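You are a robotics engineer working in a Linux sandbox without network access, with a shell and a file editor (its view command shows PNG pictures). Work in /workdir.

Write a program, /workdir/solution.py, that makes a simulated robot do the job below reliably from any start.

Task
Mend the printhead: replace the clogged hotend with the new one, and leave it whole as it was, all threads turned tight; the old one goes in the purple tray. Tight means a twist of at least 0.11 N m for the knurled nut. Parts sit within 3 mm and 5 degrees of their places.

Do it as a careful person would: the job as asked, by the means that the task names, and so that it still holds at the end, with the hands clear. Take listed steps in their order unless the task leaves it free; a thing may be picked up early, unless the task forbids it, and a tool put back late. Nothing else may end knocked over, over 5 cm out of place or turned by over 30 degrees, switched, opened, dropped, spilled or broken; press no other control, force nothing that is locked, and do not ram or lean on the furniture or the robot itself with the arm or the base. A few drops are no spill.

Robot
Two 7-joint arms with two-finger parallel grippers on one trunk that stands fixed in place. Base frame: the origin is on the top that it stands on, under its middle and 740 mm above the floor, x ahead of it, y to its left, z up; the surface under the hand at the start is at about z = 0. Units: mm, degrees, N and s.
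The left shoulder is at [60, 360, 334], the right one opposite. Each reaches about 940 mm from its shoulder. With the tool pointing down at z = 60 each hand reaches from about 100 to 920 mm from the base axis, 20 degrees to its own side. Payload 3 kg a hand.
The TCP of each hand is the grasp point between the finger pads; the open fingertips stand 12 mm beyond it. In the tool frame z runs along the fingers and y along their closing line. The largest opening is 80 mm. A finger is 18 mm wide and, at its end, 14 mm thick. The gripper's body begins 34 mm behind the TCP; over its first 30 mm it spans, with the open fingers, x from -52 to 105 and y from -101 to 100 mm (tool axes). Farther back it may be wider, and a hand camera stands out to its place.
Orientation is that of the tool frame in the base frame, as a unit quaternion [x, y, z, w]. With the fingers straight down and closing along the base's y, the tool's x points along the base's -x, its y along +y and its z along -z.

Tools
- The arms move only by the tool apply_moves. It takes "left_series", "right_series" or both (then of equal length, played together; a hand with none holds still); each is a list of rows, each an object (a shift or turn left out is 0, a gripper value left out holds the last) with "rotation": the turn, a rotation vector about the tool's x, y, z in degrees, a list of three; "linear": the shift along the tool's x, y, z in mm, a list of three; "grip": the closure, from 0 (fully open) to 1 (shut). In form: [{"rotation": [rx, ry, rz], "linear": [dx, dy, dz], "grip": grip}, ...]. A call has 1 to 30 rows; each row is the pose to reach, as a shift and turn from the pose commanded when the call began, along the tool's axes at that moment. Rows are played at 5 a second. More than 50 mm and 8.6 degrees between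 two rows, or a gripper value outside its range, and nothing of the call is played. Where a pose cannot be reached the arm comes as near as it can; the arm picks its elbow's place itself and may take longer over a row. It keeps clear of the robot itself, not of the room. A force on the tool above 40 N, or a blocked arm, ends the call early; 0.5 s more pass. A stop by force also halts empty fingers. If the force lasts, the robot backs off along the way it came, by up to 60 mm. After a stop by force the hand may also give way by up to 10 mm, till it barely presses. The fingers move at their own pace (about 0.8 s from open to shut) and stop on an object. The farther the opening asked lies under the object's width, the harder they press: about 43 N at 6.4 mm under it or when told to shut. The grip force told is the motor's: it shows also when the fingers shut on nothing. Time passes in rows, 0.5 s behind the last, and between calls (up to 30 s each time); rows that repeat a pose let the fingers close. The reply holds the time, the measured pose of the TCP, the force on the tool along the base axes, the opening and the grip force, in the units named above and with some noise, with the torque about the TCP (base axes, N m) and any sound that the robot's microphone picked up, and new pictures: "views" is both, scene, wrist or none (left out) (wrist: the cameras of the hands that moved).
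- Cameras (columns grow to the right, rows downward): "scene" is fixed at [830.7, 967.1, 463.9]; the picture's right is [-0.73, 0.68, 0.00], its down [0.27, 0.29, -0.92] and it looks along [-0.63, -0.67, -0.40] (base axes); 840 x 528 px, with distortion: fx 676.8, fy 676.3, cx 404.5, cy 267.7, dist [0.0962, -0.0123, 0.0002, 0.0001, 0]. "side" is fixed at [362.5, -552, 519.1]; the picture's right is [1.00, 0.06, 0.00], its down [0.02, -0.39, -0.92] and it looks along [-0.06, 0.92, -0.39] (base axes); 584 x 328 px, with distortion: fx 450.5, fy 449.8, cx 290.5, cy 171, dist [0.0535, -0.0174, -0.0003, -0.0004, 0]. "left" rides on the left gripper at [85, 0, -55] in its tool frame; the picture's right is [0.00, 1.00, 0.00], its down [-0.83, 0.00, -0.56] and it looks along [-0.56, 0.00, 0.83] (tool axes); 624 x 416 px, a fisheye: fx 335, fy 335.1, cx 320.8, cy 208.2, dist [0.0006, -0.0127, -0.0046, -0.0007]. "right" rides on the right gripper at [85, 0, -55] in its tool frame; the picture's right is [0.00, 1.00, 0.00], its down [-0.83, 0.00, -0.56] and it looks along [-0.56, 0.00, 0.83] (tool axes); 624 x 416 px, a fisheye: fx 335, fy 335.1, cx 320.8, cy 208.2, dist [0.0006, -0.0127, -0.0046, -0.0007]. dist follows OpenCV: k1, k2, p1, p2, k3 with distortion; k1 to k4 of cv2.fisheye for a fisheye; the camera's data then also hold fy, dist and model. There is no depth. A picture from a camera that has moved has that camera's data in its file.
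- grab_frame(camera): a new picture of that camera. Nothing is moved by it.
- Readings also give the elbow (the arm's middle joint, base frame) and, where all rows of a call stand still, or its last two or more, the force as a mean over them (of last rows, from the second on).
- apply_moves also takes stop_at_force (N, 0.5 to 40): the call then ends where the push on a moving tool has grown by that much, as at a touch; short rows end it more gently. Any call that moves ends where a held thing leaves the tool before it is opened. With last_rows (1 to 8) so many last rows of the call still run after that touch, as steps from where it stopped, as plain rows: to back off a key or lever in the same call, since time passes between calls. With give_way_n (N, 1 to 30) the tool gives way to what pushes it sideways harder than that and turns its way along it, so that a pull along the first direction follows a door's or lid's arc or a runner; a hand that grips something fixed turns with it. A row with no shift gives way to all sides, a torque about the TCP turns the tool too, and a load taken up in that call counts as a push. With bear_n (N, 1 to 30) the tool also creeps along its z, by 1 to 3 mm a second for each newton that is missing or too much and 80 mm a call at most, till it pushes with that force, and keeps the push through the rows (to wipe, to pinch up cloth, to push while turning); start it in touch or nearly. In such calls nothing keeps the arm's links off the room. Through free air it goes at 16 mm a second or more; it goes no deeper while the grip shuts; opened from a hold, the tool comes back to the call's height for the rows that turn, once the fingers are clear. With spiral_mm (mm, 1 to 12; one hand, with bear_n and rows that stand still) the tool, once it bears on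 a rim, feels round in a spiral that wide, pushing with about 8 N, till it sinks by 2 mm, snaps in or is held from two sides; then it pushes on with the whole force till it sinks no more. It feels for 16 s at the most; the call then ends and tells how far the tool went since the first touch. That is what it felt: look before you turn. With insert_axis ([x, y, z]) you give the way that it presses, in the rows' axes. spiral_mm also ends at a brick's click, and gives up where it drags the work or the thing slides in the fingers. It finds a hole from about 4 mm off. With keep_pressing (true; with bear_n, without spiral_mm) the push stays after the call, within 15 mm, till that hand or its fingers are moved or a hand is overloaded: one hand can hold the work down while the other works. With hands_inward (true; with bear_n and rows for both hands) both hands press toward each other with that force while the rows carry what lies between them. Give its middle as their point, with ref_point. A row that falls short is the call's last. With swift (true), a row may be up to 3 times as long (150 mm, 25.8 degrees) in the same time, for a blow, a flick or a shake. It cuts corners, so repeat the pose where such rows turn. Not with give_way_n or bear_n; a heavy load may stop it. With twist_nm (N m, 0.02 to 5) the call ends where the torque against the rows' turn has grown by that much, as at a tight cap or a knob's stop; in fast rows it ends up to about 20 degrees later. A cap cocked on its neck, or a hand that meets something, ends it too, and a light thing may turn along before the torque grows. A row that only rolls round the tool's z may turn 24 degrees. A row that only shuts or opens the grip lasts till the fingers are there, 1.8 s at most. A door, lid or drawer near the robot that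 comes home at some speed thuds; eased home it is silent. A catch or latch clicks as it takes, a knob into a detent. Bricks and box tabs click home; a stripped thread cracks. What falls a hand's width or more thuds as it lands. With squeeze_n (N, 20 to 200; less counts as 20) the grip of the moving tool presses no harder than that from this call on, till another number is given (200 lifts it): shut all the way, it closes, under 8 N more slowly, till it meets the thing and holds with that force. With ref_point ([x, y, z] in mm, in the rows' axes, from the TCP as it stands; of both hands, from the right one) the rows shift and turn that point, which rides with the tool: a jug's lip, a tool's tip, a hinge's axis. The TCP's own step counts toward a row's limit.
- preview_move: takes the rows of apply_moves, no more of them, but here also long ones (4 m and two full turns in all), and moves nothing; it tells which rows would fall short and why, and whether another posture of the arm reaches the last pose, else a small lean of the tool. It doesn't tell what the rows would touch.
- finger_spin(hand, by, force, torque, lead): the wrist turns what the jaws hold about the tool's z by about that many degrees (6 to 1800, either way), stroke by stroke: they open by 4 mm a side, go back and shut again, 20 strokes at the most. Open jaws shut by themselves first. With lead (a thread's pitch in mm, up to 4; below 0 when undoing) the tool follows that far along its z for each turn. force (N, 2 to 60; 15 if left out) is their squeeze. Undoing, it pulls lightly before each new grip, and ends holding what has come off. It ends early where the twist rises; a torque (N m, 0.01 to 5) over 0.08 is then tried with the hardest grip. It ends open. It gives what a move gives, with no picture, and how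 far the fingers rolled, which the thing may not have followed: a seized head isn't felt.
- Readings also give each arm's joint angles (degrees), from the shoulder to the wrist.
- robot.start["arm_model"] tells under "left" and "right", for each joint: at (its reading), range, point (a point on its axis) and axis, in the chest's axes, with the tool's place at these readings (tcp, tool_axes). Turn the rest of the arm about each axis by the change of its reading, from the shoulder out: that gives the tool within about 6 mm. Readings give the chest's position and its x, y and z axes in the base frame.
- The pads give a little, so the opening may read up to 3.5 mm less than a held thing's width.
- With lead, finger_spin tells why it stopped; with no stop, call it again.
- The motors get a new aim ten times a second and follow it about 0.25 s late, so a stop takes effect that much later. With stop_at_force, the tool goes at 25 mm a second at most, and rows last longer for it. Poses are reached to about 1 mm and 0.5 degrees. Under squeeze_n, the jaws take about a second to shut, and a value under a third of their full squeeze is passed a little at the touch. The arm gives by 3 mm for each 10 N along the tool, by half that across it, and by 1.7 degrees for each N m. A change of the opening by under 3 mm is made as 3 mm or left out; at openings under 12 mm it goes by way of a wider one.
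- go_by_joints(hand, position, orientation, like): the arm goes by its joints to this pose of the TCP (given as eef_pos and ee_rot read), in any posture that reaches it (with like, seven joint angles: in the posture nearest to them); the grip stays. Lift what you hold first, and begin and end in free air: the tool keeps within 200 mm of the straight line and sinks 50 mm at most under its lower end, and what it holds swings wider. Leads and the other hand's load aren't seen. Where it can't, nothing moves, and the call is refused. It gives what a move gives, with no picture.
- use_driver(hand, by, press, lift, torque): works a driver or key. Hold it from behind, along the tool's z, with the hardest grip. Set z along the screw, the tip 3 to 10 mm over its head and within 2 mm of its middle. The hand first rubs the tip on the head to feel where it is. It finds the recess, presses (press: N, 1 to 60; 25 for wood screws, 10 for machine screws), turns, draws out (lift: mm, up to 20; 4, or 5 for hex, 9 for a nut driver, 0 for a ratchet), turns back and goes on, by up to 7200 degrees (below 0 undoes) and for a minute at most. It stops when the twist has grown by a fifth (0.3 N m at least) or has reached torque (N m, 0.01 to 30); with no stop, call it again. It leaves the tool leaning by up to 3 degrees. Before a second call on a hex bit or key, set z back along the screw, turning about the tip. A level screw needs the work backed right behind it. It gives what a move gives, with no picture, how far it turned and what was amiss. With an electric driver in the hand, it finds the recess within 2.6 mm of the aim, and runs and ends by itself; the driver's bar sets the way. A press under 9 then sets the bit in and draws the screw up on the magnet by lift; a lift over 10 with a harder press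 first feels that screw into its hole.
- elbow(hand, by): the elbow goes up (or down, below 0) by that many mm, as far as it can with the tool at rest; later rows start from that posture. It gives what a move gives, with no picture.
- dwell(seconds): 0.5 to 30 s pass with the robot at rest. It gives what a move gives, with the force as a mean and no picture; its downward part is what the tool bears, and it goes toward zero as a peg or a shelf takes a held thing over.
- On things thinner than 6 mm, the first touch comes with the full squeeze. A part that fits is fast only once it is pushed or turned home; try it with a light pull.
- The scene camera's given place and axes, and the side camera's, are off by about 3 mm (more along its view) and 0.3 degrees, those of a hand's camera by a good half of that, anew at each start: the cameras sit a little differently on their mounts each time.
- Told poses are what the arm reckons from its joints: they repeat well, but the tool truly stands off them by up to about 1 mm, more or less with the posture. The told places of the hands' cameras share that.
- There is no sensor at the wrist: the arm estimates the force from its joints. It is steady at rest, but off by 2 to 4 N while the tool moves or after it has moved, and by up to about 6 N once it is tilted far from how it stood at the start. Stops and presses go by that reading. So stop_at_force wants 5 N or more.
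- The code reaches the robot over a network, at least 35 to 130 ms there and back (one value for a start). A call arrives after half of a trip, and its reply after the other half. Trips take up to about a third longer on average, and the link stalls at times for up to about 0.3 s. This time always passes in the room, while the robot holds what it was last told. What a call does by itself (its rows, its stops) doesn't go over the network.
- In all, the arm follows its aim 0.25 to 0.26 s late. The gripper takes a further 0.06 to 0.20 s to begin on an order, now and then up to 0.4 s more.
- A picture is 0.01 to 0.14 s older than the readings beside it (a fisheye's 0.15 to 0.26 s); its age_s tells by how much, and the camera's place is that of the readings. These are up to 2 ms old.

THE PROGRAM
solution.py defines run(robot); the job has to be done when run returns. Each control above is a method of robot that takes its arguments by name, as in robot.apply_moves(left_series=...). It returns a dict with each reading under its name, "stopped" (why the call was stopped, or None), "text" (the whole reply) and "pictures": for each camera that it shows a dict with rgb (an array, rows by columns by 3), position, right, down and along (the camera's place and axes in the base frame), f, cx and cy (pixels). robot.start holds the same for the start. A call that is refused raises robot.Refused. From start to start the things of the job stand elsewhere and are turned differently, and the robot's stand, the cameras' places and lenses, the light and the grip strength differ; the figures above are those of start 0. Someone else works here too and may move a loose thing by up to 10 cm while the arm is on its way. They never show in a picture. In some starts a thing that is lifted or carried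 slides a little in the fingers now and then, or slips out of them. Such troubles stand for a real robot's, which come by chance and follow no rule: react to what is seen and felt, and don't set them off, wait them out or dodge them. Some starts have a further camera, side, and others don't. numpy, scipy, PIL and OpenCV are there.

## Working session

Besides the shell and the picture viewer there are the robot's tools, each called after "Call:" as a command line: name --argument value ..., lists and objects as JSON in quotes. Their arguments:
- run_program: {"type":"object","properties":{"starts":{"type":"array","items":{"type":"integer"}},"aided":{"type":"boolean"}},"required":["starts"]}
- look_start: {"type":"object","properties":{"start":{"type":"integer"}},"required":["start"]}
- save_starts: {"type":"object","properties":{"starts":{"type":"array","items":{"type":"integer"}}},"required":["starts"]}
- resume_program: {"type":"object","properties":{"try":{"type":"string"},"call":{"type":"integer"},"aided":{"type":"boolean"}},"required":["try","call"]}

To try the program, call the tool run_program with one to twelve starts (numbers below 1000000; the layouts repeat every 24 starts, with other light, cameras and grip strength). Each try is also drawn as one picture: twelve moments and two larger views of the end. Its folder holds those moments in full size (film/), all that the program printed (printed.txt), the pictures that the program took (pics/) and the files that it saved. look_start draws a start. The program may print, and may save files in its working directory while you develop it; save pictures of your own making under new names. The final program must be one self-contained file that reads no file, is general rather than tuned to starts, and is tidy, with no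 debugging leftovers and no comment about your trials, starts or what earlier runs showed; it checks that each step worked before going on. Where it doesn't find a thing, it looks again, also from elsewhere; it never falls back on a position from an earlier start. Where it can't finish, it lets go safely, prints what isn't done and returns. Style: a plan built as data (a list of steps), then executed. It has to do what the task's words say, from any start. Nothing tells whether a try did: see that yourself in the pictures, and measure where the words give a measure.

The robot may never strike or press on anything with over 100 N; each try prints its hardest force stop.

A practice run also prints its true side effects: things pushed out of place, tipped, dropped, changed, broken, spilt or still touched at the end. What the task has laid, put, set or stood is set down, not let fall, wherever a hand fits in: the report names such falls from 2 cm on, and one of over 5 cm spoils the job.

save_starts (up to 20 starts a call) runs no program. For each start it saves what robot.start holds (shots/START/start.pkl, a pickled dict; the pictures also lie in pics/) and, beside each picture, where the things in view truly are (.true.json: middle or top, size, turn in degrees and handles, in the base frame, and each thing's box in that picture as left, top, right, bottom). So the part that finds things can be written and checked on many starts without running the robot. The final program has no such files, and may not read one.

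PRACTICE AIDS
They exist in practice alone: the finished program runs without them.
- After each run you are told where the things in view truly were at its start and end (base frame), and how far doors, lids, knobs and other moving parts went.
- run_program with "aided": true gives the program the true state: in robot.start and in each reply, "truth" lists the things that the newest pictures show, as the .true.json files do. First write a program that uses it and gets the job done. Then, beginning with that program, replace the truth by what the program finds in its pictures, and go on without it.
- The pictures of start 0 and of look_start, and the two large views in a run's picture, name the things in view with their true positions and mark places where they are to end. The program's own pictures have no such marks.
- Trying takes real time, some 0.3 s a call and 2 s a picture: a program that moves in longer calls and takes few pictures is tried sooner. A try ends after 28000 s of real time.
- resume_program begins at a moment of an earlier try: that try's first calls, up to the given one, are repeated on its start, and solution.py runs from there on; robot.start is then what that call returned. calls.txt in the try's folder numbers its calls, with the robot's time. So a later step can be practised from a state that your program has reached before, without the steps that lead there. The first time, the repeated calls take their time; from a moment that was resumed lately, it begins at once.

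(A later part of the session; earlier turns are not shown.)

```bash
cd /workdir; cat src/k_steps.py
```

```text
class Job(Mover):
    """The steps of the repair. Each can be begun again, from whatever state a trouble has left."""

    def __init__(self, robot):
        super().__init__(robot)
        self.team, self.worker, self.home = [], None, None

    # ---- getting ready

    def look_round(self, _):
        """Find the head, the tray and the new hotend, and what else stands on the table."""
        views = self.survey()
        loose = [self.head, self.tray, self.things['new hotend']]
        for part in self.things.values():
            if part not in loose:
                part.holder, part.offset, part.sure = self.head, part.seat, True
        for thing in loose:
            if not self.eyes.spot(views, thing, AHEAD, 800):
                raise Trouble(f'the {thing.name} is nowhere to be seen')
        for part in self.things.values():
            part.lost = False
        self.planner.room.learn(views, loose)

    def work_costs(self, arm):
        """How awkward each part on the head is for an arm; a nut wants room for the hand all round."""
        parts = [part for part in self.things.values() if part.holder is self.head]
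        costs = [[hold.cost + self.hold_cost(part, part.place, hold) for hold in self.square_holds(part, [arm])]
                 for part in parts]
        return [min(some) if part.period else (min(some) + np.minimum(some, 8).mean()) / 2
                for part, some in zip(parts, costs)]

    def sliding_holds(self, goal):
        """The holds on the head's motor, each with what it costs to get to a pose with it."""
        holds = [Hold(-lean / 10, arm, self.head.square_grasp(0) @ pose(ry=lean), 0, self.head.width)
                 for arm in self.arms for lean in (0, -15, -30)]
        return [hold._replace(cost=hold.cost + self.hold_cost(self.head, goal, hold)) for hold in holds]

    def slide_head(self, goal):
        """Take the head by its motor and slide it over the table."""
        head = self.head
        hold = self.visit(head, self.sliding_holds(goal))
        if hold is None:
            raise Trouble('no hand can slide the head')
        arm, place = hold.arm, head.place
        self.home = place if self.home is None else self.home
        self.straddle(arm, head, place @ hold.grasp)
        self.close_on(arm, head, place, hold.width)
        try:
            way = line(arm.aim, level(goal, place[2, 3]) @ inv(place) @ arm.aim, 6)
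            arm.play([(tool, None) for tool in way[:arm.reachable(way[:30])]])
        finally:
            if head.holder:
                self.let_go(head)
        arm.rise()
        self.eyes.locate(arm.look(), head, arm.doubt)
        if norm((head.place - goal)[:2, 3]) > 25:
            raise Trouble('the head has not slid far enough')

    def make_room(self, head):
        """Slide the head a little way, if the hands get at it much better there."""
        def price(goal):
            head.put(goal)
            cost = min(sum(self.work_costs(arm)) for arm in self.arms)
            head.put(start)
            return cost + (0 if goal is start else self.best_hold(head, start, self.sliding_holds(goal))[0] / 4)

        if head.lost:
            self.find(head)
        start = head.place
        goals = [(SLIDE + far / 40, pose(*far * way) @ start)
                 for far in (40, 80, 120) for way in circle(np.arange(0, 360, 30))]
        option = cheapest([(0, start)] + [goal for goal in goals if self.planner.can_slide(head, goal[1])], price)[1]
        if option and option[1] is not start:
            self.slide_head(option[1])

    def put_back(self, head):
        if head.lost:
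            self.find(head)
        if self.home is not None and norm((head.place - self.home)[:2, 3]) > 25:
            self.slide_head(self.home)

    def measure_head(self, head):
        """Choose the hands for the work on the head, and measure the head with their cameras."""
        if head.lost:
            self.find(head)
        costs = np.array([self.work_costs(arm) for arm in self.arms])
        team = min([0, 1], [0], [1], key=lambda team: costs[team].min(0).sum() + 15 * len(team))
        self.team = [self.arms[k] for k in team]
        for arm in self.team:
            self.calibrate(arm)

    def calibrate(self, arm):
        """Look at the head with the hand rolled in different ways."""
        head = self.head
        views, places, turns = [], [], []
        for _ in range(4):
            tools = {turn: head.place @ pose(z=OVER_STUDS, rz=turn - 90) @ pose(ry=180) for turn in range(0, 360, 30)}
            options = [(abs(wrap(turn)) / 180 + sum(max(110 - abs(wrap(turn - other)), 0) / 8 for other in turns), turn)
                       for turn in tools if turn not in turns]
            option = cheapest(options, lambda turn: self.reach(arm, head, tools[turn]).cost)[1]
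            if option:
                self.travel(arm, self.reach(arm, head, tools[option[1]]).joints)
                views.append(arm.look(60))
                places.append(self.eyes.locate(views[-1], head, 3))
                turns.append(option[1])
        if len(views) < 2:
            raise Trouble('no hand gets at the head')
        self.eyes.calibrate(arm, views, places)

    # ---- work on the head

    def over(self, thing, skew=0.):
        """Bring the open hand over a part on the head and look; returns the tool's pose on the part."""
        if self.head.lost:
            self.find(self.head)
        hold = self.best_hold(thing, thing.place, self.square_holds(thing, self.team))[1]
        if hold is None:
            raise Trouble(f'no hand gets at the {thing.name}')
        self.worker, grasp = hold.arm, pose(rz=hold.skew + skew) @ hold.grasp
        self.approach(self.worker, thing, thing.place @ grasp)
        tool = thing.place @ grasp
        self.worker.move(raised(tool, self.eyes.table + OVER_STUDS - tool[2, 3]))
        self.eyes.follow_head(self.worker.look(thing.width + (8 if thing.width < 30 else 12)))
        return level(thing.place, thing.place[2, 3]) @ grasp

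    def palm_limit(self, thing):
        """The TCP height below which the palm may meet a stud, as it does over the parts that are off the middle."""
        return self.eyes.table + PALM_ON_STUD * (abs(thing.seat[1, 3]) > 10)

    def unseat(self, thing):
        """Take a part straight up from the head, if it is there."""
        self.examine(thing)
        if thing.holder is not self.head:
            return
        thing.offset, skew = thing.seat, (3.5, 5, 2)[self.attempt % 3] if 'hotend' in thing.name else 0
        tool, arm = self.over(thing, skew), self.worker
        self.straddle(arm, thing, tool, self.palm_limit(thing))
        self.close_on(arm, thing, thing.place @ pose(rz=skew), thing.width)
        if arm.feel(raised(arm.aim, min(self.eyes.table + STUD_TOP + 3 - thing.place[2, 3], 60)), 16, 0):
            self.let_go(thing, self.head)
            raise Trouble(f'the {thing.name} is stuck on the head')
        arm.rise()

    def aligned(self, thing, z, nudge=(0, 0)):
        """The upright pose of the tool that holds a part over its seat, with its underside at height `z`."""
        arm = thing.holder
        seat = self.head.place @ pose(*thing.seat[:2, 3] + nudge, z)
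        tool = level(arm.aim, 0) @ pose(ry=180)
        if thing.period:
            tool = pose(rz=yaw_of(seat) - yaw_of(tool @ thing.offset)) @ tool
        return pose(*(seat - tool @ thing.offset)[:3, 3]) @ tool

    def sinks(self, thing, z, nudge):
        """Lower the held part over its seat; tells whether it got down to a height, or as far as the palm lets it."""
        arm, goal = thing.holder, self.aligned(thing, z, nudge)
        arm.feel(goal, 12)
        return arm.aim[2, 3] < max(goal[2, 3] + 2.5, self.palm_limit(thing))

    def check_load(self, view, thing):
        """Set a part down, to take it anew, if it has shifted in the fingers."""
        if not self.eyes.follow_load(view, thing):
            self.set_down(thing)
            raise Trouble(f'the {thing.name} sat askew in the fingers')

    def thread_on(self, thing, depth):
        """Bring a part to the head and lower it over the studs, until its underside is at `depth`."""
        if self.head.lost:
            self.find(self.head)
        self.stand_up(thing)
        seats = [self.head.place @ thing.seat @ pose(rz=turn) for turn in ((0,) if thing.period else range(0, 360, 30))]
        self.bring(thing, seats, self.square_holds(thing, self.team))
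        arm = self.worker = thing.holder
        for nudge in NUDGES:
            arm.move(self.aligned(thing, STUD_TOP + 10), 10)
            view = arm.look()
            self.check_load(view, thing)
            self.eyes.follow_head(view)
            arm.move(self.aligned(thing, STUD_TOP + 3, nudge), 4)
            if all(self.sinks(thing, z, nudge) for z in (STUD_TOP - 12, depth) if z >= depth):
                return
        raise Trouble(f'the {thing.name} does not go down on the head')

    def seated(self, thing):
        """Look whether a part sits in its place on the head."""
        arm = self.worker
        arm.move(raised(arm.aim, self.eyes.table + OVER_STUDS - 7 - arm.aim[2, 3]))
        for shift in (0, 20):
            arm.move(arm.aim @ pose(shift))
            view = arm.look(max(thing.width + 9, 40))
            self.eyes.follow_head(view)
            if self.eyes.follow_part(view, thing):
                miss = motion(thing.seat, thing.offset)
                return norm(miss[:3]) < 2.8 and norm(miss[3:5]) < 4
        return False

    # ---- nuts

    def roll_range(self):
        """How far the hand can roll from where it is, both ways; rolling up tightens."""
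        arm, ends = self.worker, []
        for way in (-1, 1):
            rolls, sense = way * np.arange(12, 265, 12), way * MIRROR[arm.hand][1]
            joints = arm.joints + np.outer(sense * np.abs(rolls), np.eye(7)[6])
            free = (sense * (joints[:, 6] + 45) < 132) & (self.planner.sweep(arm, joints, [self.head]) > 8)
            tools = [arm.aim @ pose(rz=roll) for roll in rolls[:np.cumprod(free).sum()]]
            ends.append(12 * way * arm.reachable(tools) if tools else 0)
        if ends[1] - ends[0] < 48:
            arm.awkward.append(arm.joints)
            raise Trouble('the hand has no room to turn')
        return ends

    def strokes(self, nut, way):
        """Turn a nut, stroke by stroke; after each, with the nut still gripped, yields its height over its seat."""
        arm, (start, end) = self.worker, self.roll_range()[::way]
        axis, roll = arm.aim, 0
        while True:
            back, forth = (np.linspace(a, b, int(np.ceil(abs(b - a) / 24)) + 1)
                           for a, b in ((roll, start), (start, end)))
            height = (nut.offset - nut.seat)[2, 3]
            grip = nut.width - (5 if height < .3 else 3)
            arm.play([(axis @ pose(rz=angle), nut.width + 7) for angle in back]
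                     + [(axis @ pose(z=(angle - start) * PITCH / 360, rz=angle), grip) for angle in forth])
            if arm.squeeze < 4:
                nut.lose()
                raise Trouble(f'the {nut.name} is not on its stud')
            rise = (start - end) * PITCH / 360
            axis, roll, nut.offset = raised(axis, rise), end, raised(nut.offset, rise)
            yield height + rise

    def comes_off(self, nut):
        """Pull lightly at the gripped nut; if it comes off, the hand keeps it."""
        arm, before = self.worker, self.worker.aim
        place = level(before, nut.place[2, 3]) @ pose(rz=90)
        if arm.feel(raised(before, 10), 7, 10):
            arm.move(before)
            return False
        nut.put(arm.place @ inv(before) @ place, arm)
        arm.load = nut
        return True

    # ---- the steps

    def undo(self, nut):
        self.examine(nut)
        if nut.holder is self.head:
            tool = self.over(nut)
            self.straddle(self.worker, nut, tool)
            for height in self.strokes(nut, -1):
                if height > THREAD and self.comes_off(nut):
                    break
                if height > THREAD + 2:
                    nut.offset = raised(nut.offset, -2)
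                    raise Trouble(f'the {nut.name} does not come off')
        if nut.holder:
            self.set_down(nut)

    def take_off(self, thing):
        self.unseat(thing)
        if thing.holder:
            self.set_down(thing)

    def discard(self, thing):
        self.unseat(thing)
        if self.tray.lost:
            self.find(self.tray)
        expected = self.tray.place
        places = [expected @ pose(z=TRAY_FLOOR, rz=turn) for turn in range(0, 360, 30)]
        place = self.bring(thing, places, self.holds(thing, (0,), (0,)))
        arm = thing.holder
        self.eyes.locate(arm.look(), self.tray, arm.doubt)
        shift = (self.tray.place - expected)[:3, 3]
        if norm(shift) > 20:
            raise Trouble('the tray has moved')
        self.lower(thing, pose(*shift[:2]) @ place)
        self.let_go(thing, self.tray)
        arm.move(raised(arm.aim, 38))
        quality = self.eyes.match(arm.look(), thing, thing.place, (8, 8, 0, 0, 0, 12), (2, 2, 3, 0, 0, 2))[0]
        if quality < .7 * RECOGNISED:
            thing.lose()
            raise Trouble(f'the {thing.name} is not in the tray')

    def put_on(self, thing):
        self.unseat(thing)
        self.thread_on(thing, thing.seat[2, 3])
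        self.let_go(thing, self.head)
        thing.offset = thing.seat
        if not self.seated(thing):
            raise Trouble(f'the {thing.name} does not sit in its place')

    def fasten(self, nut):
        self.examine(nut)
        if nut.holder is self.head:
            tool = self.over(nut)
            self.straddle(self.worker, nut, tool)
        else:
            self.thread_on(nut, nut.seat[2, 3] + THREAD)
            self.check_load(self.worker.look(), nut)
            self.let_go(nut, self.head)
            nut.offset = raised(nut.seat, THREAD)
            tool = level(self.worker.aim, 0) @ pose(ry=180)
            self.worker.move(pose(*(nut.place - tool)[:3, 3] + nut.grip_height * UP) @ tool)
        arm, caught = self.worker, False
        for height in self.strokes(nut, 1):
            if not caught and height < THREAD - 1:
                if self.comes_off(nut):
                    raise Trouble(f'the {nut.name} has not caught the thread')
                caught = True
            if height < -.9:
                break
        nut.offset = nut.seat
        arm.grip(nut.width + 7)
        arm.move(raised(arm.aim, -height))
        tight = any(arm.tighten(TIGHT) for _ in range(3))
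        if not (self.seated(nut) and tight):
            nut.offset = raised(nut.seat, max((nut.offset - nut.seat)[2, 3], 0))
            raise Trouble(f'the {nut.name} is not tight')

    def withdraw(self, _):
        for arm in self.arms:
            if np.abs(arm.joints - arm.rest).max() > 40:
                self.travel(arm, arm.rest)

    # ---- troubles

    def back_off(self):
        """After a trouble: note what an arm has met, open an empty hand a little, and go up."""
        for arm in self.arms:
            while arm.knocks:
                self.planner.keep_off(arm, arm.knocks.pop())
            if not arm.load and arm.squeeze > 4:
                arm.grip(min(arm.opening + 9, 80))
            arm.rise()

    def empty_hands(self, _):
        self.back_off()
        for arm in self.arms:
            if arm.load:
                self.set_down(arm.load)

    def give_up(self):
        """Leave everything at rest, with the hands clear."""
        perform(self, Job.empty_hands, 'carriage', 'set down what the hands hold')
        perform(self, Job.withdraw, 'carriage', 'take the hands away')


TIGHT = .14  # N m, with a margin over the 0.11 that is asked for
ATTEMPTS = 8

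PLAN = [
    (Job.look_round, 'carriage', 'find the things'),
    (Job.make_room, 'carriage', 'get the head into easy reach'),
    (Job.measure_head, 'carriage', 'measure the head'),
    (Job.undo, 'front nut', 'undo the front nut'),
    (Job.undo, 'rear nut', 'undo the rear nut'),
    (Job.take_off, 'grille', 'take off the grille'),
    (Job.take_off, 'fan', 'take off the fan'),
    (Job.take_off, 'shroud', 'take off the shroud'),
    (Job.take_off, 'duct', 'take off the cooling duct'),
    (Job.take_off, 'clamp', 'take off the neck clamp'),
    (Job.discard, 'old hotend', 'put the clogged hotend in the purple tray'),
    (Job.put_on, 'new hotend', 'put in the new hotend'),
    (Job.put_on, 'clamp', 'put on the neck clamp'),
    (Job.put_on, 'duct', 'put on the cooling duct'),
    (Job.put_on, 'shroud', 'put on the shroud'),
    (Job.put_on, 'fan', 'put on the fan'),
    (Job.put_on, 'grille', 'put on the grille'),
    (Job.fasten, 'rear nut', 'turn the rear nut tight'),
    (Job.fasten, 'front nut', 'turn the front nut tight'),
    (Job.put_back, 'carriage', 'leave the head where it stood'),
    (Job.withdraw, 'carriage', 'take the hands away'),
]


def perform(job, step, name, words):
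    """Do one step of the plan, beginning it again after a trouble; tells whether it is done."""
    for job.attempt in range(ATTEMPTS):
        try:
            if job.attempt:
                job.back_off()
            step(job, job.things[name])
            return True
        except Exception as trouble:
            print(f'Trying to {words}: {trouble}')
    return False


def run(robot):
    job = Job(robot)
    for number, step in enumerate(PLAN):
        if not perform(job, *step):
            job.give_up()
            print('Not done:', '; '.join(words for _, _, words in PLAN[number:]))
            return
    print('The printhead is mended.')
```

```bash
cd /workdir; cat src/f_room.py src/g_arm.py src/h_planner.py
```

```text
# ---------------------------------------------------------------------------------------- room

def stand():
    """The arms' columns and the mast between them."""
    solids = [post(None, 46, 0, 90), box(None, 85, -32, 32, 85, 125, x=-20),
              Solid(None, 18, 18, 18, 0, 700, pose(0, 3, 100, ry=-10.3), '')]
    for y in (-360, 360):
        solids += [box(None, 113, y - 92, y + 92, 0, 40, x=20, corner=75), post(None, 82, 0, 230, 60, y),
                   post(None, 97, 70, 150, 60, y)]
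    return Shape(solids)


def easel(xs, shares, ahead=0):
    """Points on the leaning board of a leaflet's easel, or in front of it."""
    return np.array([(x, 146 * share - 96 - ahead, 265 * share) for x in xs for share in shares])


def disc(radius):
    return cv2.getStructuringElement(cv2.MORPH_ELLIPSE, (2 * radius + 1, 2 * radius + 1))


class Room:
    """What stands on the table, apart from the things of the job, and where its top is bare."""

    LOW, HIGH, CELL, FINE, TALLEST, CLUTTER = np.array([-260, -960, 0]), np.array([1060, 960, 480]), 12, 4, 280, 45

    def __init__(self):
        self.stand = stand()
        self.columns = [post(None, 60, 0, 340, 60, y) for y in (-360, 360)]
        axes = (np.arange(low, high, self.CELL) for low, high in zip(self.LOW, (*self.HIGH[:2], self.TALLEST)))
        self.voxels = np.stack(np.meshgrid(*axes, indexing='ij'), -1).astype(np.float32) + self.CELL / 2
        self.votes = np.zeros((3, *self.voxels.shape[:3]), np.float32)
        self.top = ground(self.LOW, self.HIGH, self.FINE)
        self.bare = self.inland = np.zeros(self.top.shape[:2])
        self.fill(np.full(self.voxels.shape[:2], self.TALLEST))

    def fill(self, heights):
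        free = heights[..., None] < np.arange(self.CELL / 2, self.HIGH[2], self.CELL)
        self.heights, self.field = heights, (ndimage.distance_transform_edt(free) - .5) * self.CELL

    def add(self, view, solids):
        """Carve away the space in front of the table tops and of the known `solids`; returns where wood shows."""
        red, green, bright = np.moveaxis(cv2.GaussianBlur(view.tones, (0, 0), .8), 2, 0)
        wood = (np.abs(red) < .075) & (green > -.1) & (green < .2) & (bright > -1.1)
        grey = (np.abs(red + .21) < .045) & (np.abs(green + .35) < .065) & (bright > -.45)
        card = (np.abs(red + .11) < .06) & (np.abs(green + .19) < .1) & ((bright > -.35) | (green > -.16))
        wood, grey, card = (cv2.morphologyEx(mask.astype(np.uint8), cv2.MORPH_OPEN, disc(radius))
                            for mask, radius in ((wood, 2), (grey, 4), (card, 1)))
        empty = cv2.erode(wood | grey, disc(1)) | cv2.dilate(view.silhouette(solids), disc(4))
        telling = empty | (1 - cv2.dilate(view.silhouette(self.stand.solids + self.columns), disc(8)))
        telling[view.clear == 0] = 0
        layers = np.dstack([empty, telling, cv2.morphologyEx(card, cv2.MORPH_CLOSE, disc(12))]) * telling[..., None]
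        pixels = view.project(self.voxels).reshape(len(self.voxels), -1, 2).astype(np.float32)
        votes = cv2.remap(layers, pixels, None, cv2.INTER_NEAREST).reshape(self.voxels.shape)
        self.votes += np.moveaxis(votes, 3, 0)
        return view.spread_out(wood.astype(np.float32), self.top)

    def with_easels(self, tall, tables):
        """The `tall` voxels, put right by the shape of the easels that stand on the `tables`."""
        def mean(layers, points):
            cells = np.rint(points / self.CELL + [24, 24, -.5]).astype(int)
            return sum(layers[k, i:i + len(feet), j:j + feet.shape[1]] for i, j, k in cells) / len(points)

        (empty, looks, cards), feet = self.votes, self.voxels[:, :, 0, :2]
        along, up, yaws = np.linspace(-200, 200, 9), np.linspace(.05, .95, 7), range(0, 360, 3)
        on = np.r_[easel(along, up), easel((-200, 200), up), [(x, y, 5) for x in along for y in (0, 85)]]
        beside = np.r_[easel((-228, 228), up), easel(along[::2], up, 30), [(x, 114, 5) for x in along[::2]],
                       [(x, y, 5) for x in (-228, 228) for y in (-40, 20, 80)]]
        card, free = (np.pad(np.moveaxis(layers, 2, 0), ((0, 0), (24, 24), (24, 24))).copy()
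                      for layers in (1.5 * (cards - 2 * empty) / (looks + 1), np.minimum(empty, 1)))
        scores = np.array([mean(card, carry(pose(rz=yaw), on)) + mean(free, carry(pose(rz=yaw), beside))
                           for yaw in yaws]) * tables
        possible = (empty < 2) | (2 * empty <= looks)
        for _ in range(2):
            k, i, j = np.unravel_index(scores.argmax(), scores.shape)
            x, y, z = np.moveaxis(carry(inv(pose(*feet[i, j], rz=yaws[k])), self.voxels), 3, 0)
            ahead = 146 * z / 265 - 96 - y
            if scores.max() > 1.15:
                tall = tall & ~((np.abs(x) < 260) & (y > -180) & (ahead > 18))
            if scores.max() > 1:
                tall = tall | (possible & (np.abs(x) < 210) & (y < 56) & (ahead < 0))
            scores[:, norm(feet - feet[i, j], axis=2) < 200] = 0
        return tall

    def learn(self, views, things):
        """Add the free space that these views show; low clutter counts, and tall cards that stand on a table."""
        solids = [solid.placed(thing.place) for thing in things for solid in thing.bulk.solids
                  if not (thing.holder or thing.lost)]
        wood, weight = np.array([self.add(view, solids) for view in views]).swapaxes(0, 1)
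        shown = (wood * weight).sum(0) > .6 * weight.sum(0) + 1e-12
        self.bare = ndimage.distance_transform_edt(shown | (self.bare > 0)) * self.FINE
        closed = cv2.morphologyEx((self.bare > 8).astype(np.uint8), cv2.MORPH_CLOSE, disc(20))
        self.inland = ndimage.distance_transform_edt(ndimage.binary_fill_holes(closed)) * self.FINE
        corners = cv2.convexHull(np.argwhere(self.bare > 40)[:, ::-1] * self.FINE // self.CELL)
        (empty, looks, cards), heights = self.votes, self.voxels[..., 2]
        feet = self.voxels[:, :, 0]
        other_tops = ndimage.binary_opening((empty[..., 0] > 0) & (self.bare_radius(feet) == 0), disc(10))
        tables = cv2.fillConvexPoly(cv2.dilate(other_tops.astype(np.uint8), disc(3)), corners, 1)
        solid = (empty == 0) & (looks > 0)
        by_the_mast = (self.voxels[..., 0] < 110) & (np.abs(self.voxels[..., 1]) < 300)
        card = ndimage.binary_opening(solid & (cards > .55 * looks) & ~by_the_mast, np.ones((2, 2, 2)))
        labels = ndimage.label(card)[0]
        tall = (labels > 0) & np.isin(labels, labels[..., 0][tables > 0])
        unseen = (empty == 0) & (looks < 2) & (heights > 2 * self.CLUTTER)
        tall = self.with_easels(ndimage.binary_propagation(tall, np.ones((1, 1, 3)), tall | unseen), tables)
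        clear = (self.bare_radius(feet) > 16) | (Shape(solids).distance(feet) < 24)
        self.fill(np.minimum(((tall | (solid & (heights < self.CLUTTER))) * heights).max(2) * ~clear, self.heights))

    def build_up(self, balls):
        """Count the space under some balls as taken, up to a little way into them."""
        under = norm(self.voxels[:, :, :1, :2] - balls[:, :2], axis=3) < balls[:, 3] + 15
        self.fill(np.maximum(self.heights, (under * (balls[:, 2] - balls[:, 3] + 15)).max(2, initial=0)))

    def distance(self, points):
        index = np.moveaxis((points - self.LOW) / self.CELL - .5, -1, 0)
        return ndimage.map_coordinates(self.field, index, order=1, mode='nearest')

    def look_up(self, chart, points):
        index = np.moveaxis((points[..., :2] - self.LOW[:2]) / self.FINE, -1, 0)
        return ndimage.map_coordinates(chart, index, order=1)

    def bare_radius(self, points):
        return self.look_up(self.bare, points)

    def from_edge(self, points):
        return self.look_up(self.inland, points)


# ----------------------------------------------------------------------------------------- arm

class Arm:
    """One arm: where its tool is (`place`), where it was last told to be (`aim`) and what it holds."""

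    def __init__(self, robot, hand):
        self.robot, self.hand = robot, hand
        self.mount, self.doubt = CAMERA, 3.
        self.rest = outlook(hand, 140, 620, 520)
        self.load, self.awkward, self.refused, self.knocks = None, [], [], []
        self.read(robot.start)
        self.aim, self.hover = self.place, 420

    def read(self, reply):
        self.place = pose(*reply[f'{self.hand}_eef_pos'])
        self.place[:3, :3] = Rotation.from_quat(reply[f'{self.hand}_ee_rot']).as_matrix()
        self.joints = np.array(reply[f'{self.hand}_joint angles'], float)
        self.opening, self.squeeze = reply[f'{self.hand}_grip_width'], reply[f'{self.hand}_grip_force']
        if self.load and self.squeeze < 4:
            thing, self.load, self.aim = self.load, None, self.place
            thing.lose()
            raise Trouble(f'the {thing.name} slipped out of the fingers')

    def rows(self, way):
        """The rows for a list of (pose, opening or None)."""
        steps = [motion(self.aim, tool).tolist() for tool, _ in way]
        return [{'linear': step[:3], 'rotation': step[3:], **({} if opening is None else {'grip': 1 - opening / 80})}
                for step, (_, opening) in zip(steps, way)]

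    def reachable(self, tools):
        """How many of these poses, one after the other, are in reach."""
        rows = self.rows([(tool, None) for tool in tools])
        text = self.robot.preview_move(**{f'{self.hand}_series': rows})['text']
        short = re.search(r'fall short\D*(\d+)', text)
        return int(short[1]) - 1 if short else len(tools)

    def play(self, way, force=None):
        """Go through a list of (pose, opening or None); with `force`, tells whether a touch ended it."""
        options = {'stop_at_force': force} if force else {}
        for first in range(0, len(way), 30):
            part = way[first:first + 30]
            reply = self.robot.apply_moves(**{f'{self.hand}_series': self.rows(part)}, **options)
            tools, self.aim = [self.aim] + [tool for tool, _ in part], part[-1][0]
            self.read(reply)
            if reply['stopped'] and force and re.search("row's line|passed its limit", reply['text']):
                passed = [tool for start, end in zip(tools, tools[1:]) for tool in line(start, end, .2)]
                self.aim = min(passed, key=lambda tool: norm(tool[:3, 3] - self.place[:3, 3]))
                return True
            self.check_arrival(reply)
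        return False

    def check_arrival(self, reply):
        miss = motion(self.aim, self.place)
        dragging = self.load and self.load.seat is None
        if reply['stopped'] or norm(miss[:3]) > (12 if dragging else 6) or norm(miss[3:]) > 4:
            self.aim = self.place
            self.awkward.append(self.joints)
            raise Trouble(reply['stopped'] or f'the {self.hand} arm fell short')

    def move(self, goal, step=40., opening=None):
        self.play([(tool, opening) for tool in line(self.aim, goal, step)])

    def feel(self, goal, force, slowly=14.):
        """Go straight to a pose, the last stretch slowly; tells whether something was touched."""
        way = motion(self.aim, goal)
        share = 1 - slowly / (norm(way[:3]) + 1e-6)
        near = self.aim @ pose(*way * max(share, 0))
        tools = (line(self.aim, near, 5) if share > 0 else []) + line(near, goal, 1.5)
        return self.play([(tool, None) for tool in tools], force)

    def descend(self, goal, force, lowest):
        """Feel down to a pose; tells whether the tool got under `lowest`. The arm's friction can pass for a touch."""
        return any(not self.feel(goal, force + more) or self.aim[2, 3] < lowest for more in (0, 4, 8))

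    def grip(self, opening):
        self.play([(self.aim, opening)])

    def rise(self):
        """Go straight up to the height that the tool came down from, as far as that is in reach."""
        if self.hover > self.aim[2, 3] + 1:
            way = line(self.aim, raised(self.aim, self.hover - self.aim[2, 3]), 25)
            self.play([(tool, None) for tool in way[:self.reachable(way)]])

    def swing(self, goal):
        """Take the joints straight to a posture, in as many legs as the robot wants; tells whether it got there."""
        for _ in range(8):
            legs = [goal] + [self.joints + share * (goal - self.joints) for share in (.7, .5, .35, .2)]
            legs = [leg for leg in legs if leg is goal or np.abs(leg - self.joints).max() > 12]
            reached = next((leg for leg in legs if direct(self.hand, self.joints, leg) and self.go(leg)), None)
            if reached is None or reached is goal:
                break
        if reached is not goal:
            self.refused.append((self.joints + goal) / 2)
        return reached is goal

    def go(self, joints):
        """Go to a posture by the joints; tells whether the robot would do so."""
        tool = skeleton(self.hand, joints[None])[0][0]
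        orientation = Rotation.from_matrix(tool[:3, :3]).as_quat().tolist()
        try:
            reply = self.robot.go_by_joints(hand=self.hand, position=tool[:3, 3].tolist(), orientation=orientation,
                                            like=joints.tolist())
        except self.robot.Refused:
            return False
        self.aim, self.hover = tool, tool[2, 3]
        self.read(reply)
        if reply['stopped']:
            self.knocks.append(self.joints)
        self.check_arrival(reply)
        return True

    def tighten(self, torque):
        """Let the wrist turn what is between the fingers; tells whether the twist rose to `torque`."""
        reply = self.robot.finger_spin(hand=self.hand, by=240, force=20, torque=torque, lead=PITCH)
        self.read(reply)
        self.aim = self.place
        return 'rose to the torque' in reply['text']

    def look(self, opening=None):
        """Come to rest, with the fingers at this opening, and take a picture."""
        self.grip(opening)
        picture = self.robot.grab_frame(camera=self.hand)['pictures'][self.hand]
        return View(picture, self.place[:3, 3], self.opening, self.mount)


# ------------------------------------------------------------------------------------- planner

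Reach = namedtuple('Reach', 'cost joints', defaults=(np.inf, None))

MARGIN, NARROW = 25, 8  # the free space that is wanted round the arm, and the least that will do
SHYNESS = 14  # the robot keeps its own parts this far apart
OVER_STUDS = 132  # the lowest TCP height at which a held part clears the head
CARRYING = 175  # the TCP height under which a load is carried, where there is such a way


def cheapest(options, price, patience=60):
    """The (cost, option) with the lowest cost; an option is a tuple that begins with a cost of its own."""
    best = np.inf, None
    for option in sorted(options, key=lambda option: option[0]):
        if option[0] >= best[0] or patience == 0:
            break
        cost = option[0] + price(*option[1:])
        patience -= bool(np.isfinite(cost))
        best = min(best, (cost, option), key=lambda pair: pair[0])
    return best


class Planner:
    """Chooses postures and ways that keep an arm off the room, the things and the robot itself."""

    def __init__(self, things, arms):
        self.things, self.room, self.random = things, Room(), np.random.default_rng(0)
        self.blocked = []  # poses that the tool did not get to
        self.idle = {arm.hand: skeleton(other.hand, other.rest[None])[1][0, :10]
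                     for arm, other in itertools.permutations(arms)}

    def gaps(self, arm, balls, touching=(), grounded=0):
        """The least free space round sets of balls; the last `grounded` of each may touch the table."""
        points, radii = balls[..., :3], balls[..., 3]
        floor = np.minimum(points[..., 2], self.room.distance(points) + np.interp(points[..., 2], (50, 100), (2, -6)))
        floor[..., floor.shape[-1] - grounded:] = np.inf
        free, low = np.minimum(floor, self.room.stand.distance(points) - SHYNESS), points[..., 2] - radii < 150
        for thing in self.things:
            if low.any() and not (thing.holder or thing.lost or thing in touching):
                free[low] = np.minimum(free[low], thing.distance(points[low]))
        return np.minimum(free - radii, ball_gaps(balls, self.idle[arm.hand]) - SHYNESS).min(-1)

    def arm_gaps(self, arm, joints, hand):
        """For rows of joint angles: the balls of the `hand`, and the free space round the rest of the arm."""
        tools, balls = skeleton(arm.hand, joints)
        hands = np.tile(hand, (len(joints), 1, 1))
        hands[..., :3] = hand[:, :3] @ tools[:, :3, :3].swapaxes(1, 2) + tools[:, None, :3, 3]
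        own = ball_gaps(np.concatenate([hands, balls[:, FOLDING:]], 1), balls[:, :TRUNK]).min(-1) - SHYNESS
        return hands, np.minimum(own, self.gaps(arm, balls[:, TRUNK:]))

    def keep_off(self, arm, joints):
        """An arm has met something in this posture: what stands nearest to it reaches farther than it seemed."""
        hand = self.arm_gaps(arm, joints[None], hand_balls(arm.opening))[0][0]
        balls = np.r_[hand, skeleton(arm.hand, joints[None])[1][0, TRUNK:]]
        gaps = self.room.distance(balls[:, :3]) - balls[:, 3]
        self.room.build_up(balls[(gaps < min(gaps.min() + 30, 100)) & (balls[:, 2] > OVER_STUDS + 30)])

    def priced(self, arm, tool, opening, touching=()):
        """The postures that reach a pose, and how awkward each is; infinitely so if it touches something."""
        hand = hand_balls(opening)
        gap = self.gaps(arm, np.c_[carry(tool, hand[:, :3]), hand[:, 3]], touching, 4)
        joints = postures(arm.hand, tool) if gap > 0 else np.zeros((0, 7))
        joints = thinned(joints[np.abs(joints[:, 2]) < 110], 16)
        if not len(joints):
            return joints, np.zeros(0)
        gaps = np.minimum(self.arm_gaps(arm, joints, hand)[1], gap)
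        failures = sum(np.abs(joints - tried).max(1) < 20 for tried in arm.awkward)
        costs = strain(joints) + 5 * np.maximum(1 - gaps / (MARGIN + 5), 0) ** 2 + 4 * failures
        return joints, np.where(gaps > 0, costs, np.inf)

    def reach(self, arm, tool, opening, touching=(), lowest=70):
        """The best posture over a pose, at least `lowest` high, from which the tool can go straight down to it."""
        best = Reach()
        joints, costs = self.priced(arm, tool, opening, touching)
        failures = sum(norm(motion(tool, tried)) < 10 for tried in self.blocked)
        for height, fine in ((45, 0), (75, 3), (105, 1.2), (OVER_STUDS, .6), (155, 0)):
            if np.isfinite(costs).any() and height >= tool[2, 3] - 5:
                above, prices = self.priced(arm, raised(tool, height - tool[2, 3]), opening, touching)
                jumps = norm(above[:, None] - joints, axis=2)
                smooth = jumps.min(1) < 40
                joints, costs = above[smooth], np.maximum(prices, costs[jumps.argmin(1)])[smooth]
                swings = np.abs(joints - arm.joints).max(1, initial=0)
                totals = costs + fine + 3 * failures + swings / (150 if arm.load else 400)
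                if height >= lowest and totals.min(initial=np.inf) < best.cost:
                    best = Reach(totals.min(), joints[totals.argmin()])
        return best

    def sweep(self, arm, joints, touching=()):
        """The free space round the whole arm and its load, for rows of joint angles."""
        hand = hand_balls(arm.opening)
        if arm.load:
            solid = arm.load.bulk.solids[0]
            rim = carry(solid.frame, np.c_[solid.rim[4::9], np.full(8, solid.bottom)])
            hand = np.r_[hand, np.c_[carry(arm.load.offset, rim), np.zeros(8)]]
        hands, gaps = self.arm_gaps(arm, joints, hand)
        return np.minimum(gaps, self.gaps(arm, hands, touching))

    def exposure(self, arm, joints):
        """For rows of joint angles: how high a load is, and on the same scale how near the table's edge."""
        points = skeleton(arm.hand, joints)[0][:, :3, 3]
        return np.c_[points[:, 2], 400 - 3 * self.room.from_edge(points)] * bool(arm.load)

    def targets(self, arm, ends, trees):
        """Postures to grow the trees towards: low ones for a load, the plain ways round, then ever more at random."""
        axes = np.eye(7)
        own = axes[0] + axes[6]
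        high = outlook(arm.hand, 0, 450, 450) * (1 - own)
        yield ends[1]
        for spread in np.linspace(0, 30, 200 if arm.load else 0):
            joints = self.random.normal(ends[0] + self.random.uniform(.1, .9) * (ends[1] - ends[0]), spread)
            yield lowered(arm.hand, joints, self.random.uniform(OVER_STUDS, CARRYING))
        for lift in (10, 22, 45):
            yield from (joints - lift * axes[1] for joints in (*ends, ends.mean(0)))
        for count in range(500):
            tree = trees[count % 2]
            joints = tree[self.random.integers(len(tree))][-1]
            yield joints * own + high if count % 5 == 0 else joints + self.random.normal(0, 14, 7)

    def route(self, arm, goal):
        """A roomy way to a posture, found by growing a tree of ways from each end; None if there is none."""
        def advance(start, end):
            joints = np.linspace(start, end, int(np.abs(end - start).max() / 2) + 2)
            wanted = np.minimum((end_gaps + np.abs(joints[:, None] - ends).max(2) / 2).min(1), margin) - 3
            free = (self.sweep(arm, joints) > wanted) & (self.exposure(arm, joints) < ceiling).all(1)
            for refused in arm.refused:
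                free &= np.abs(joints - refused).max(1) > 3
            return end if free.all() else joints[int(.7 * free.argmin())]

        ends, trees = np.array([arm.joints, goal]), ([[arm.joints]], [[goal]])
        end_gaps, end_exposure = self.sweep(arm, ends), self.exposure(arm, ends).max(0)
        for count, target in enumerate(self.targets(arm, ends, trees)):
            margin, target = np.interp(count, (100, 400), (MARGIN, NARROW)), np.clip(target, LOWEST + 4, HIGHEST - 4)
            ceiling = np.maximum(end_exposure + 15, np.interp(count, (80, 200, 400), (CARRYING, 280, 900)))
            for tree in trees[::(-1) ** count]:
                branch = min(tree, key=lambda way: norm(way[-1] - target))
                target = advance(branch[-1], target)
                tree.append(branch + [target])
            if trees[0][-1][-1] is trees[1][-1][-1]:
                break
        else:
            return None
        rest, way = trees[0][-1][1:] + trees[1][-1][-2::-1], [arm.joints]
        while rest:
            skip = next((k for k in range(len(rest) - 1, 0, -1) if advance(way[-1], rest[k]) is rest[k]), 0)
            way, rest = way + [rest[skip]], rest[skip + 1:]
        return way[1:]

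    def spots(self, thing, near, arms):
        """Bare places on the table for a thing, as (cost, pose): near a point, and handy for these arms."""
        points = ground(near[:2] - 600, near[:2] + 600, 24).reshape(-1, 3)
        bare = self.room.bare_radius(points)
        space = np.min([bare] + [other.distance(points + 5 * UP) - 10 for other in self.things
                                 if other is not thing and not (other.holder or other.lost)], axis=0)
        costs = norm(points[:, :2] - near[:2], axis=1) / 150 + np.maximum(thing.radius + 35 - space, 0) / 20
        costs += np.maximum(160 - points[:, 0], 0) / 40 + np.maximum(100 - bare, 0) / 50
        costs += np.maximum(150 - self.room.distance(points + 200 * UP), 0) / 60
        costs += np.maximum(150 - self.room.from_edge(points), 0) / 60
        for arm in arms:
            away = norm((points - MIRROR[arm.hand] * SHOULDER)[:, :2], axis=1)
            costs += np.maximum(np.abs(away - 540) - 200, 0) / 30
            space[np.abs(away - 500) > 290] = 0
        return [(cost, pose(*point)) for cost, point, free in zip(costs, points, space) if free > thing.radius + 20]

    def can_slide(self, thing, goal):
        """Whether there is bare table all along a thing's straight way to a pose."""
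        solid = thing.bulk.solids[0]
        sole = carry(solid.frame, ground(-solid.core - 15, solid.core + 20, 10, 5))
        points = np.array([carry(place, sole) for place in line(thing.place, goal, 20)])
        points = points[thing.distance(points) > 25]
        others = [other for other in self.things if other is not thing and not (other.holder or other.lost)]
        return np.min([self.room.bare_radius(points)] + [other.distance(points) for other in others], initial=1) > 0

    def viewpoints(self, arm, target):
        """Postures that look down on the surroundings of a point, from different sides; the best first."""
        found = []
        for yaw in range(0, 360, 60):
            options = [(abs(lean) / 20, pose(*target[:2], rz=yaw) @ pose(ry=180 + lean) @ pose(42, 0, -230))
                       for lean in (0, -15, 15, -30, 30)]
            cost, option = cheapest(options, lambda tool: self.priced(arm, tool, 80)[1].min(initial=np.inf))
            if option:
                joints, costs = self.priced(arm, option[1], 80)
                found.append((cost, joints[costs.argmin()]))
        return sorted(found, key=lambda pair: pair[0])
```

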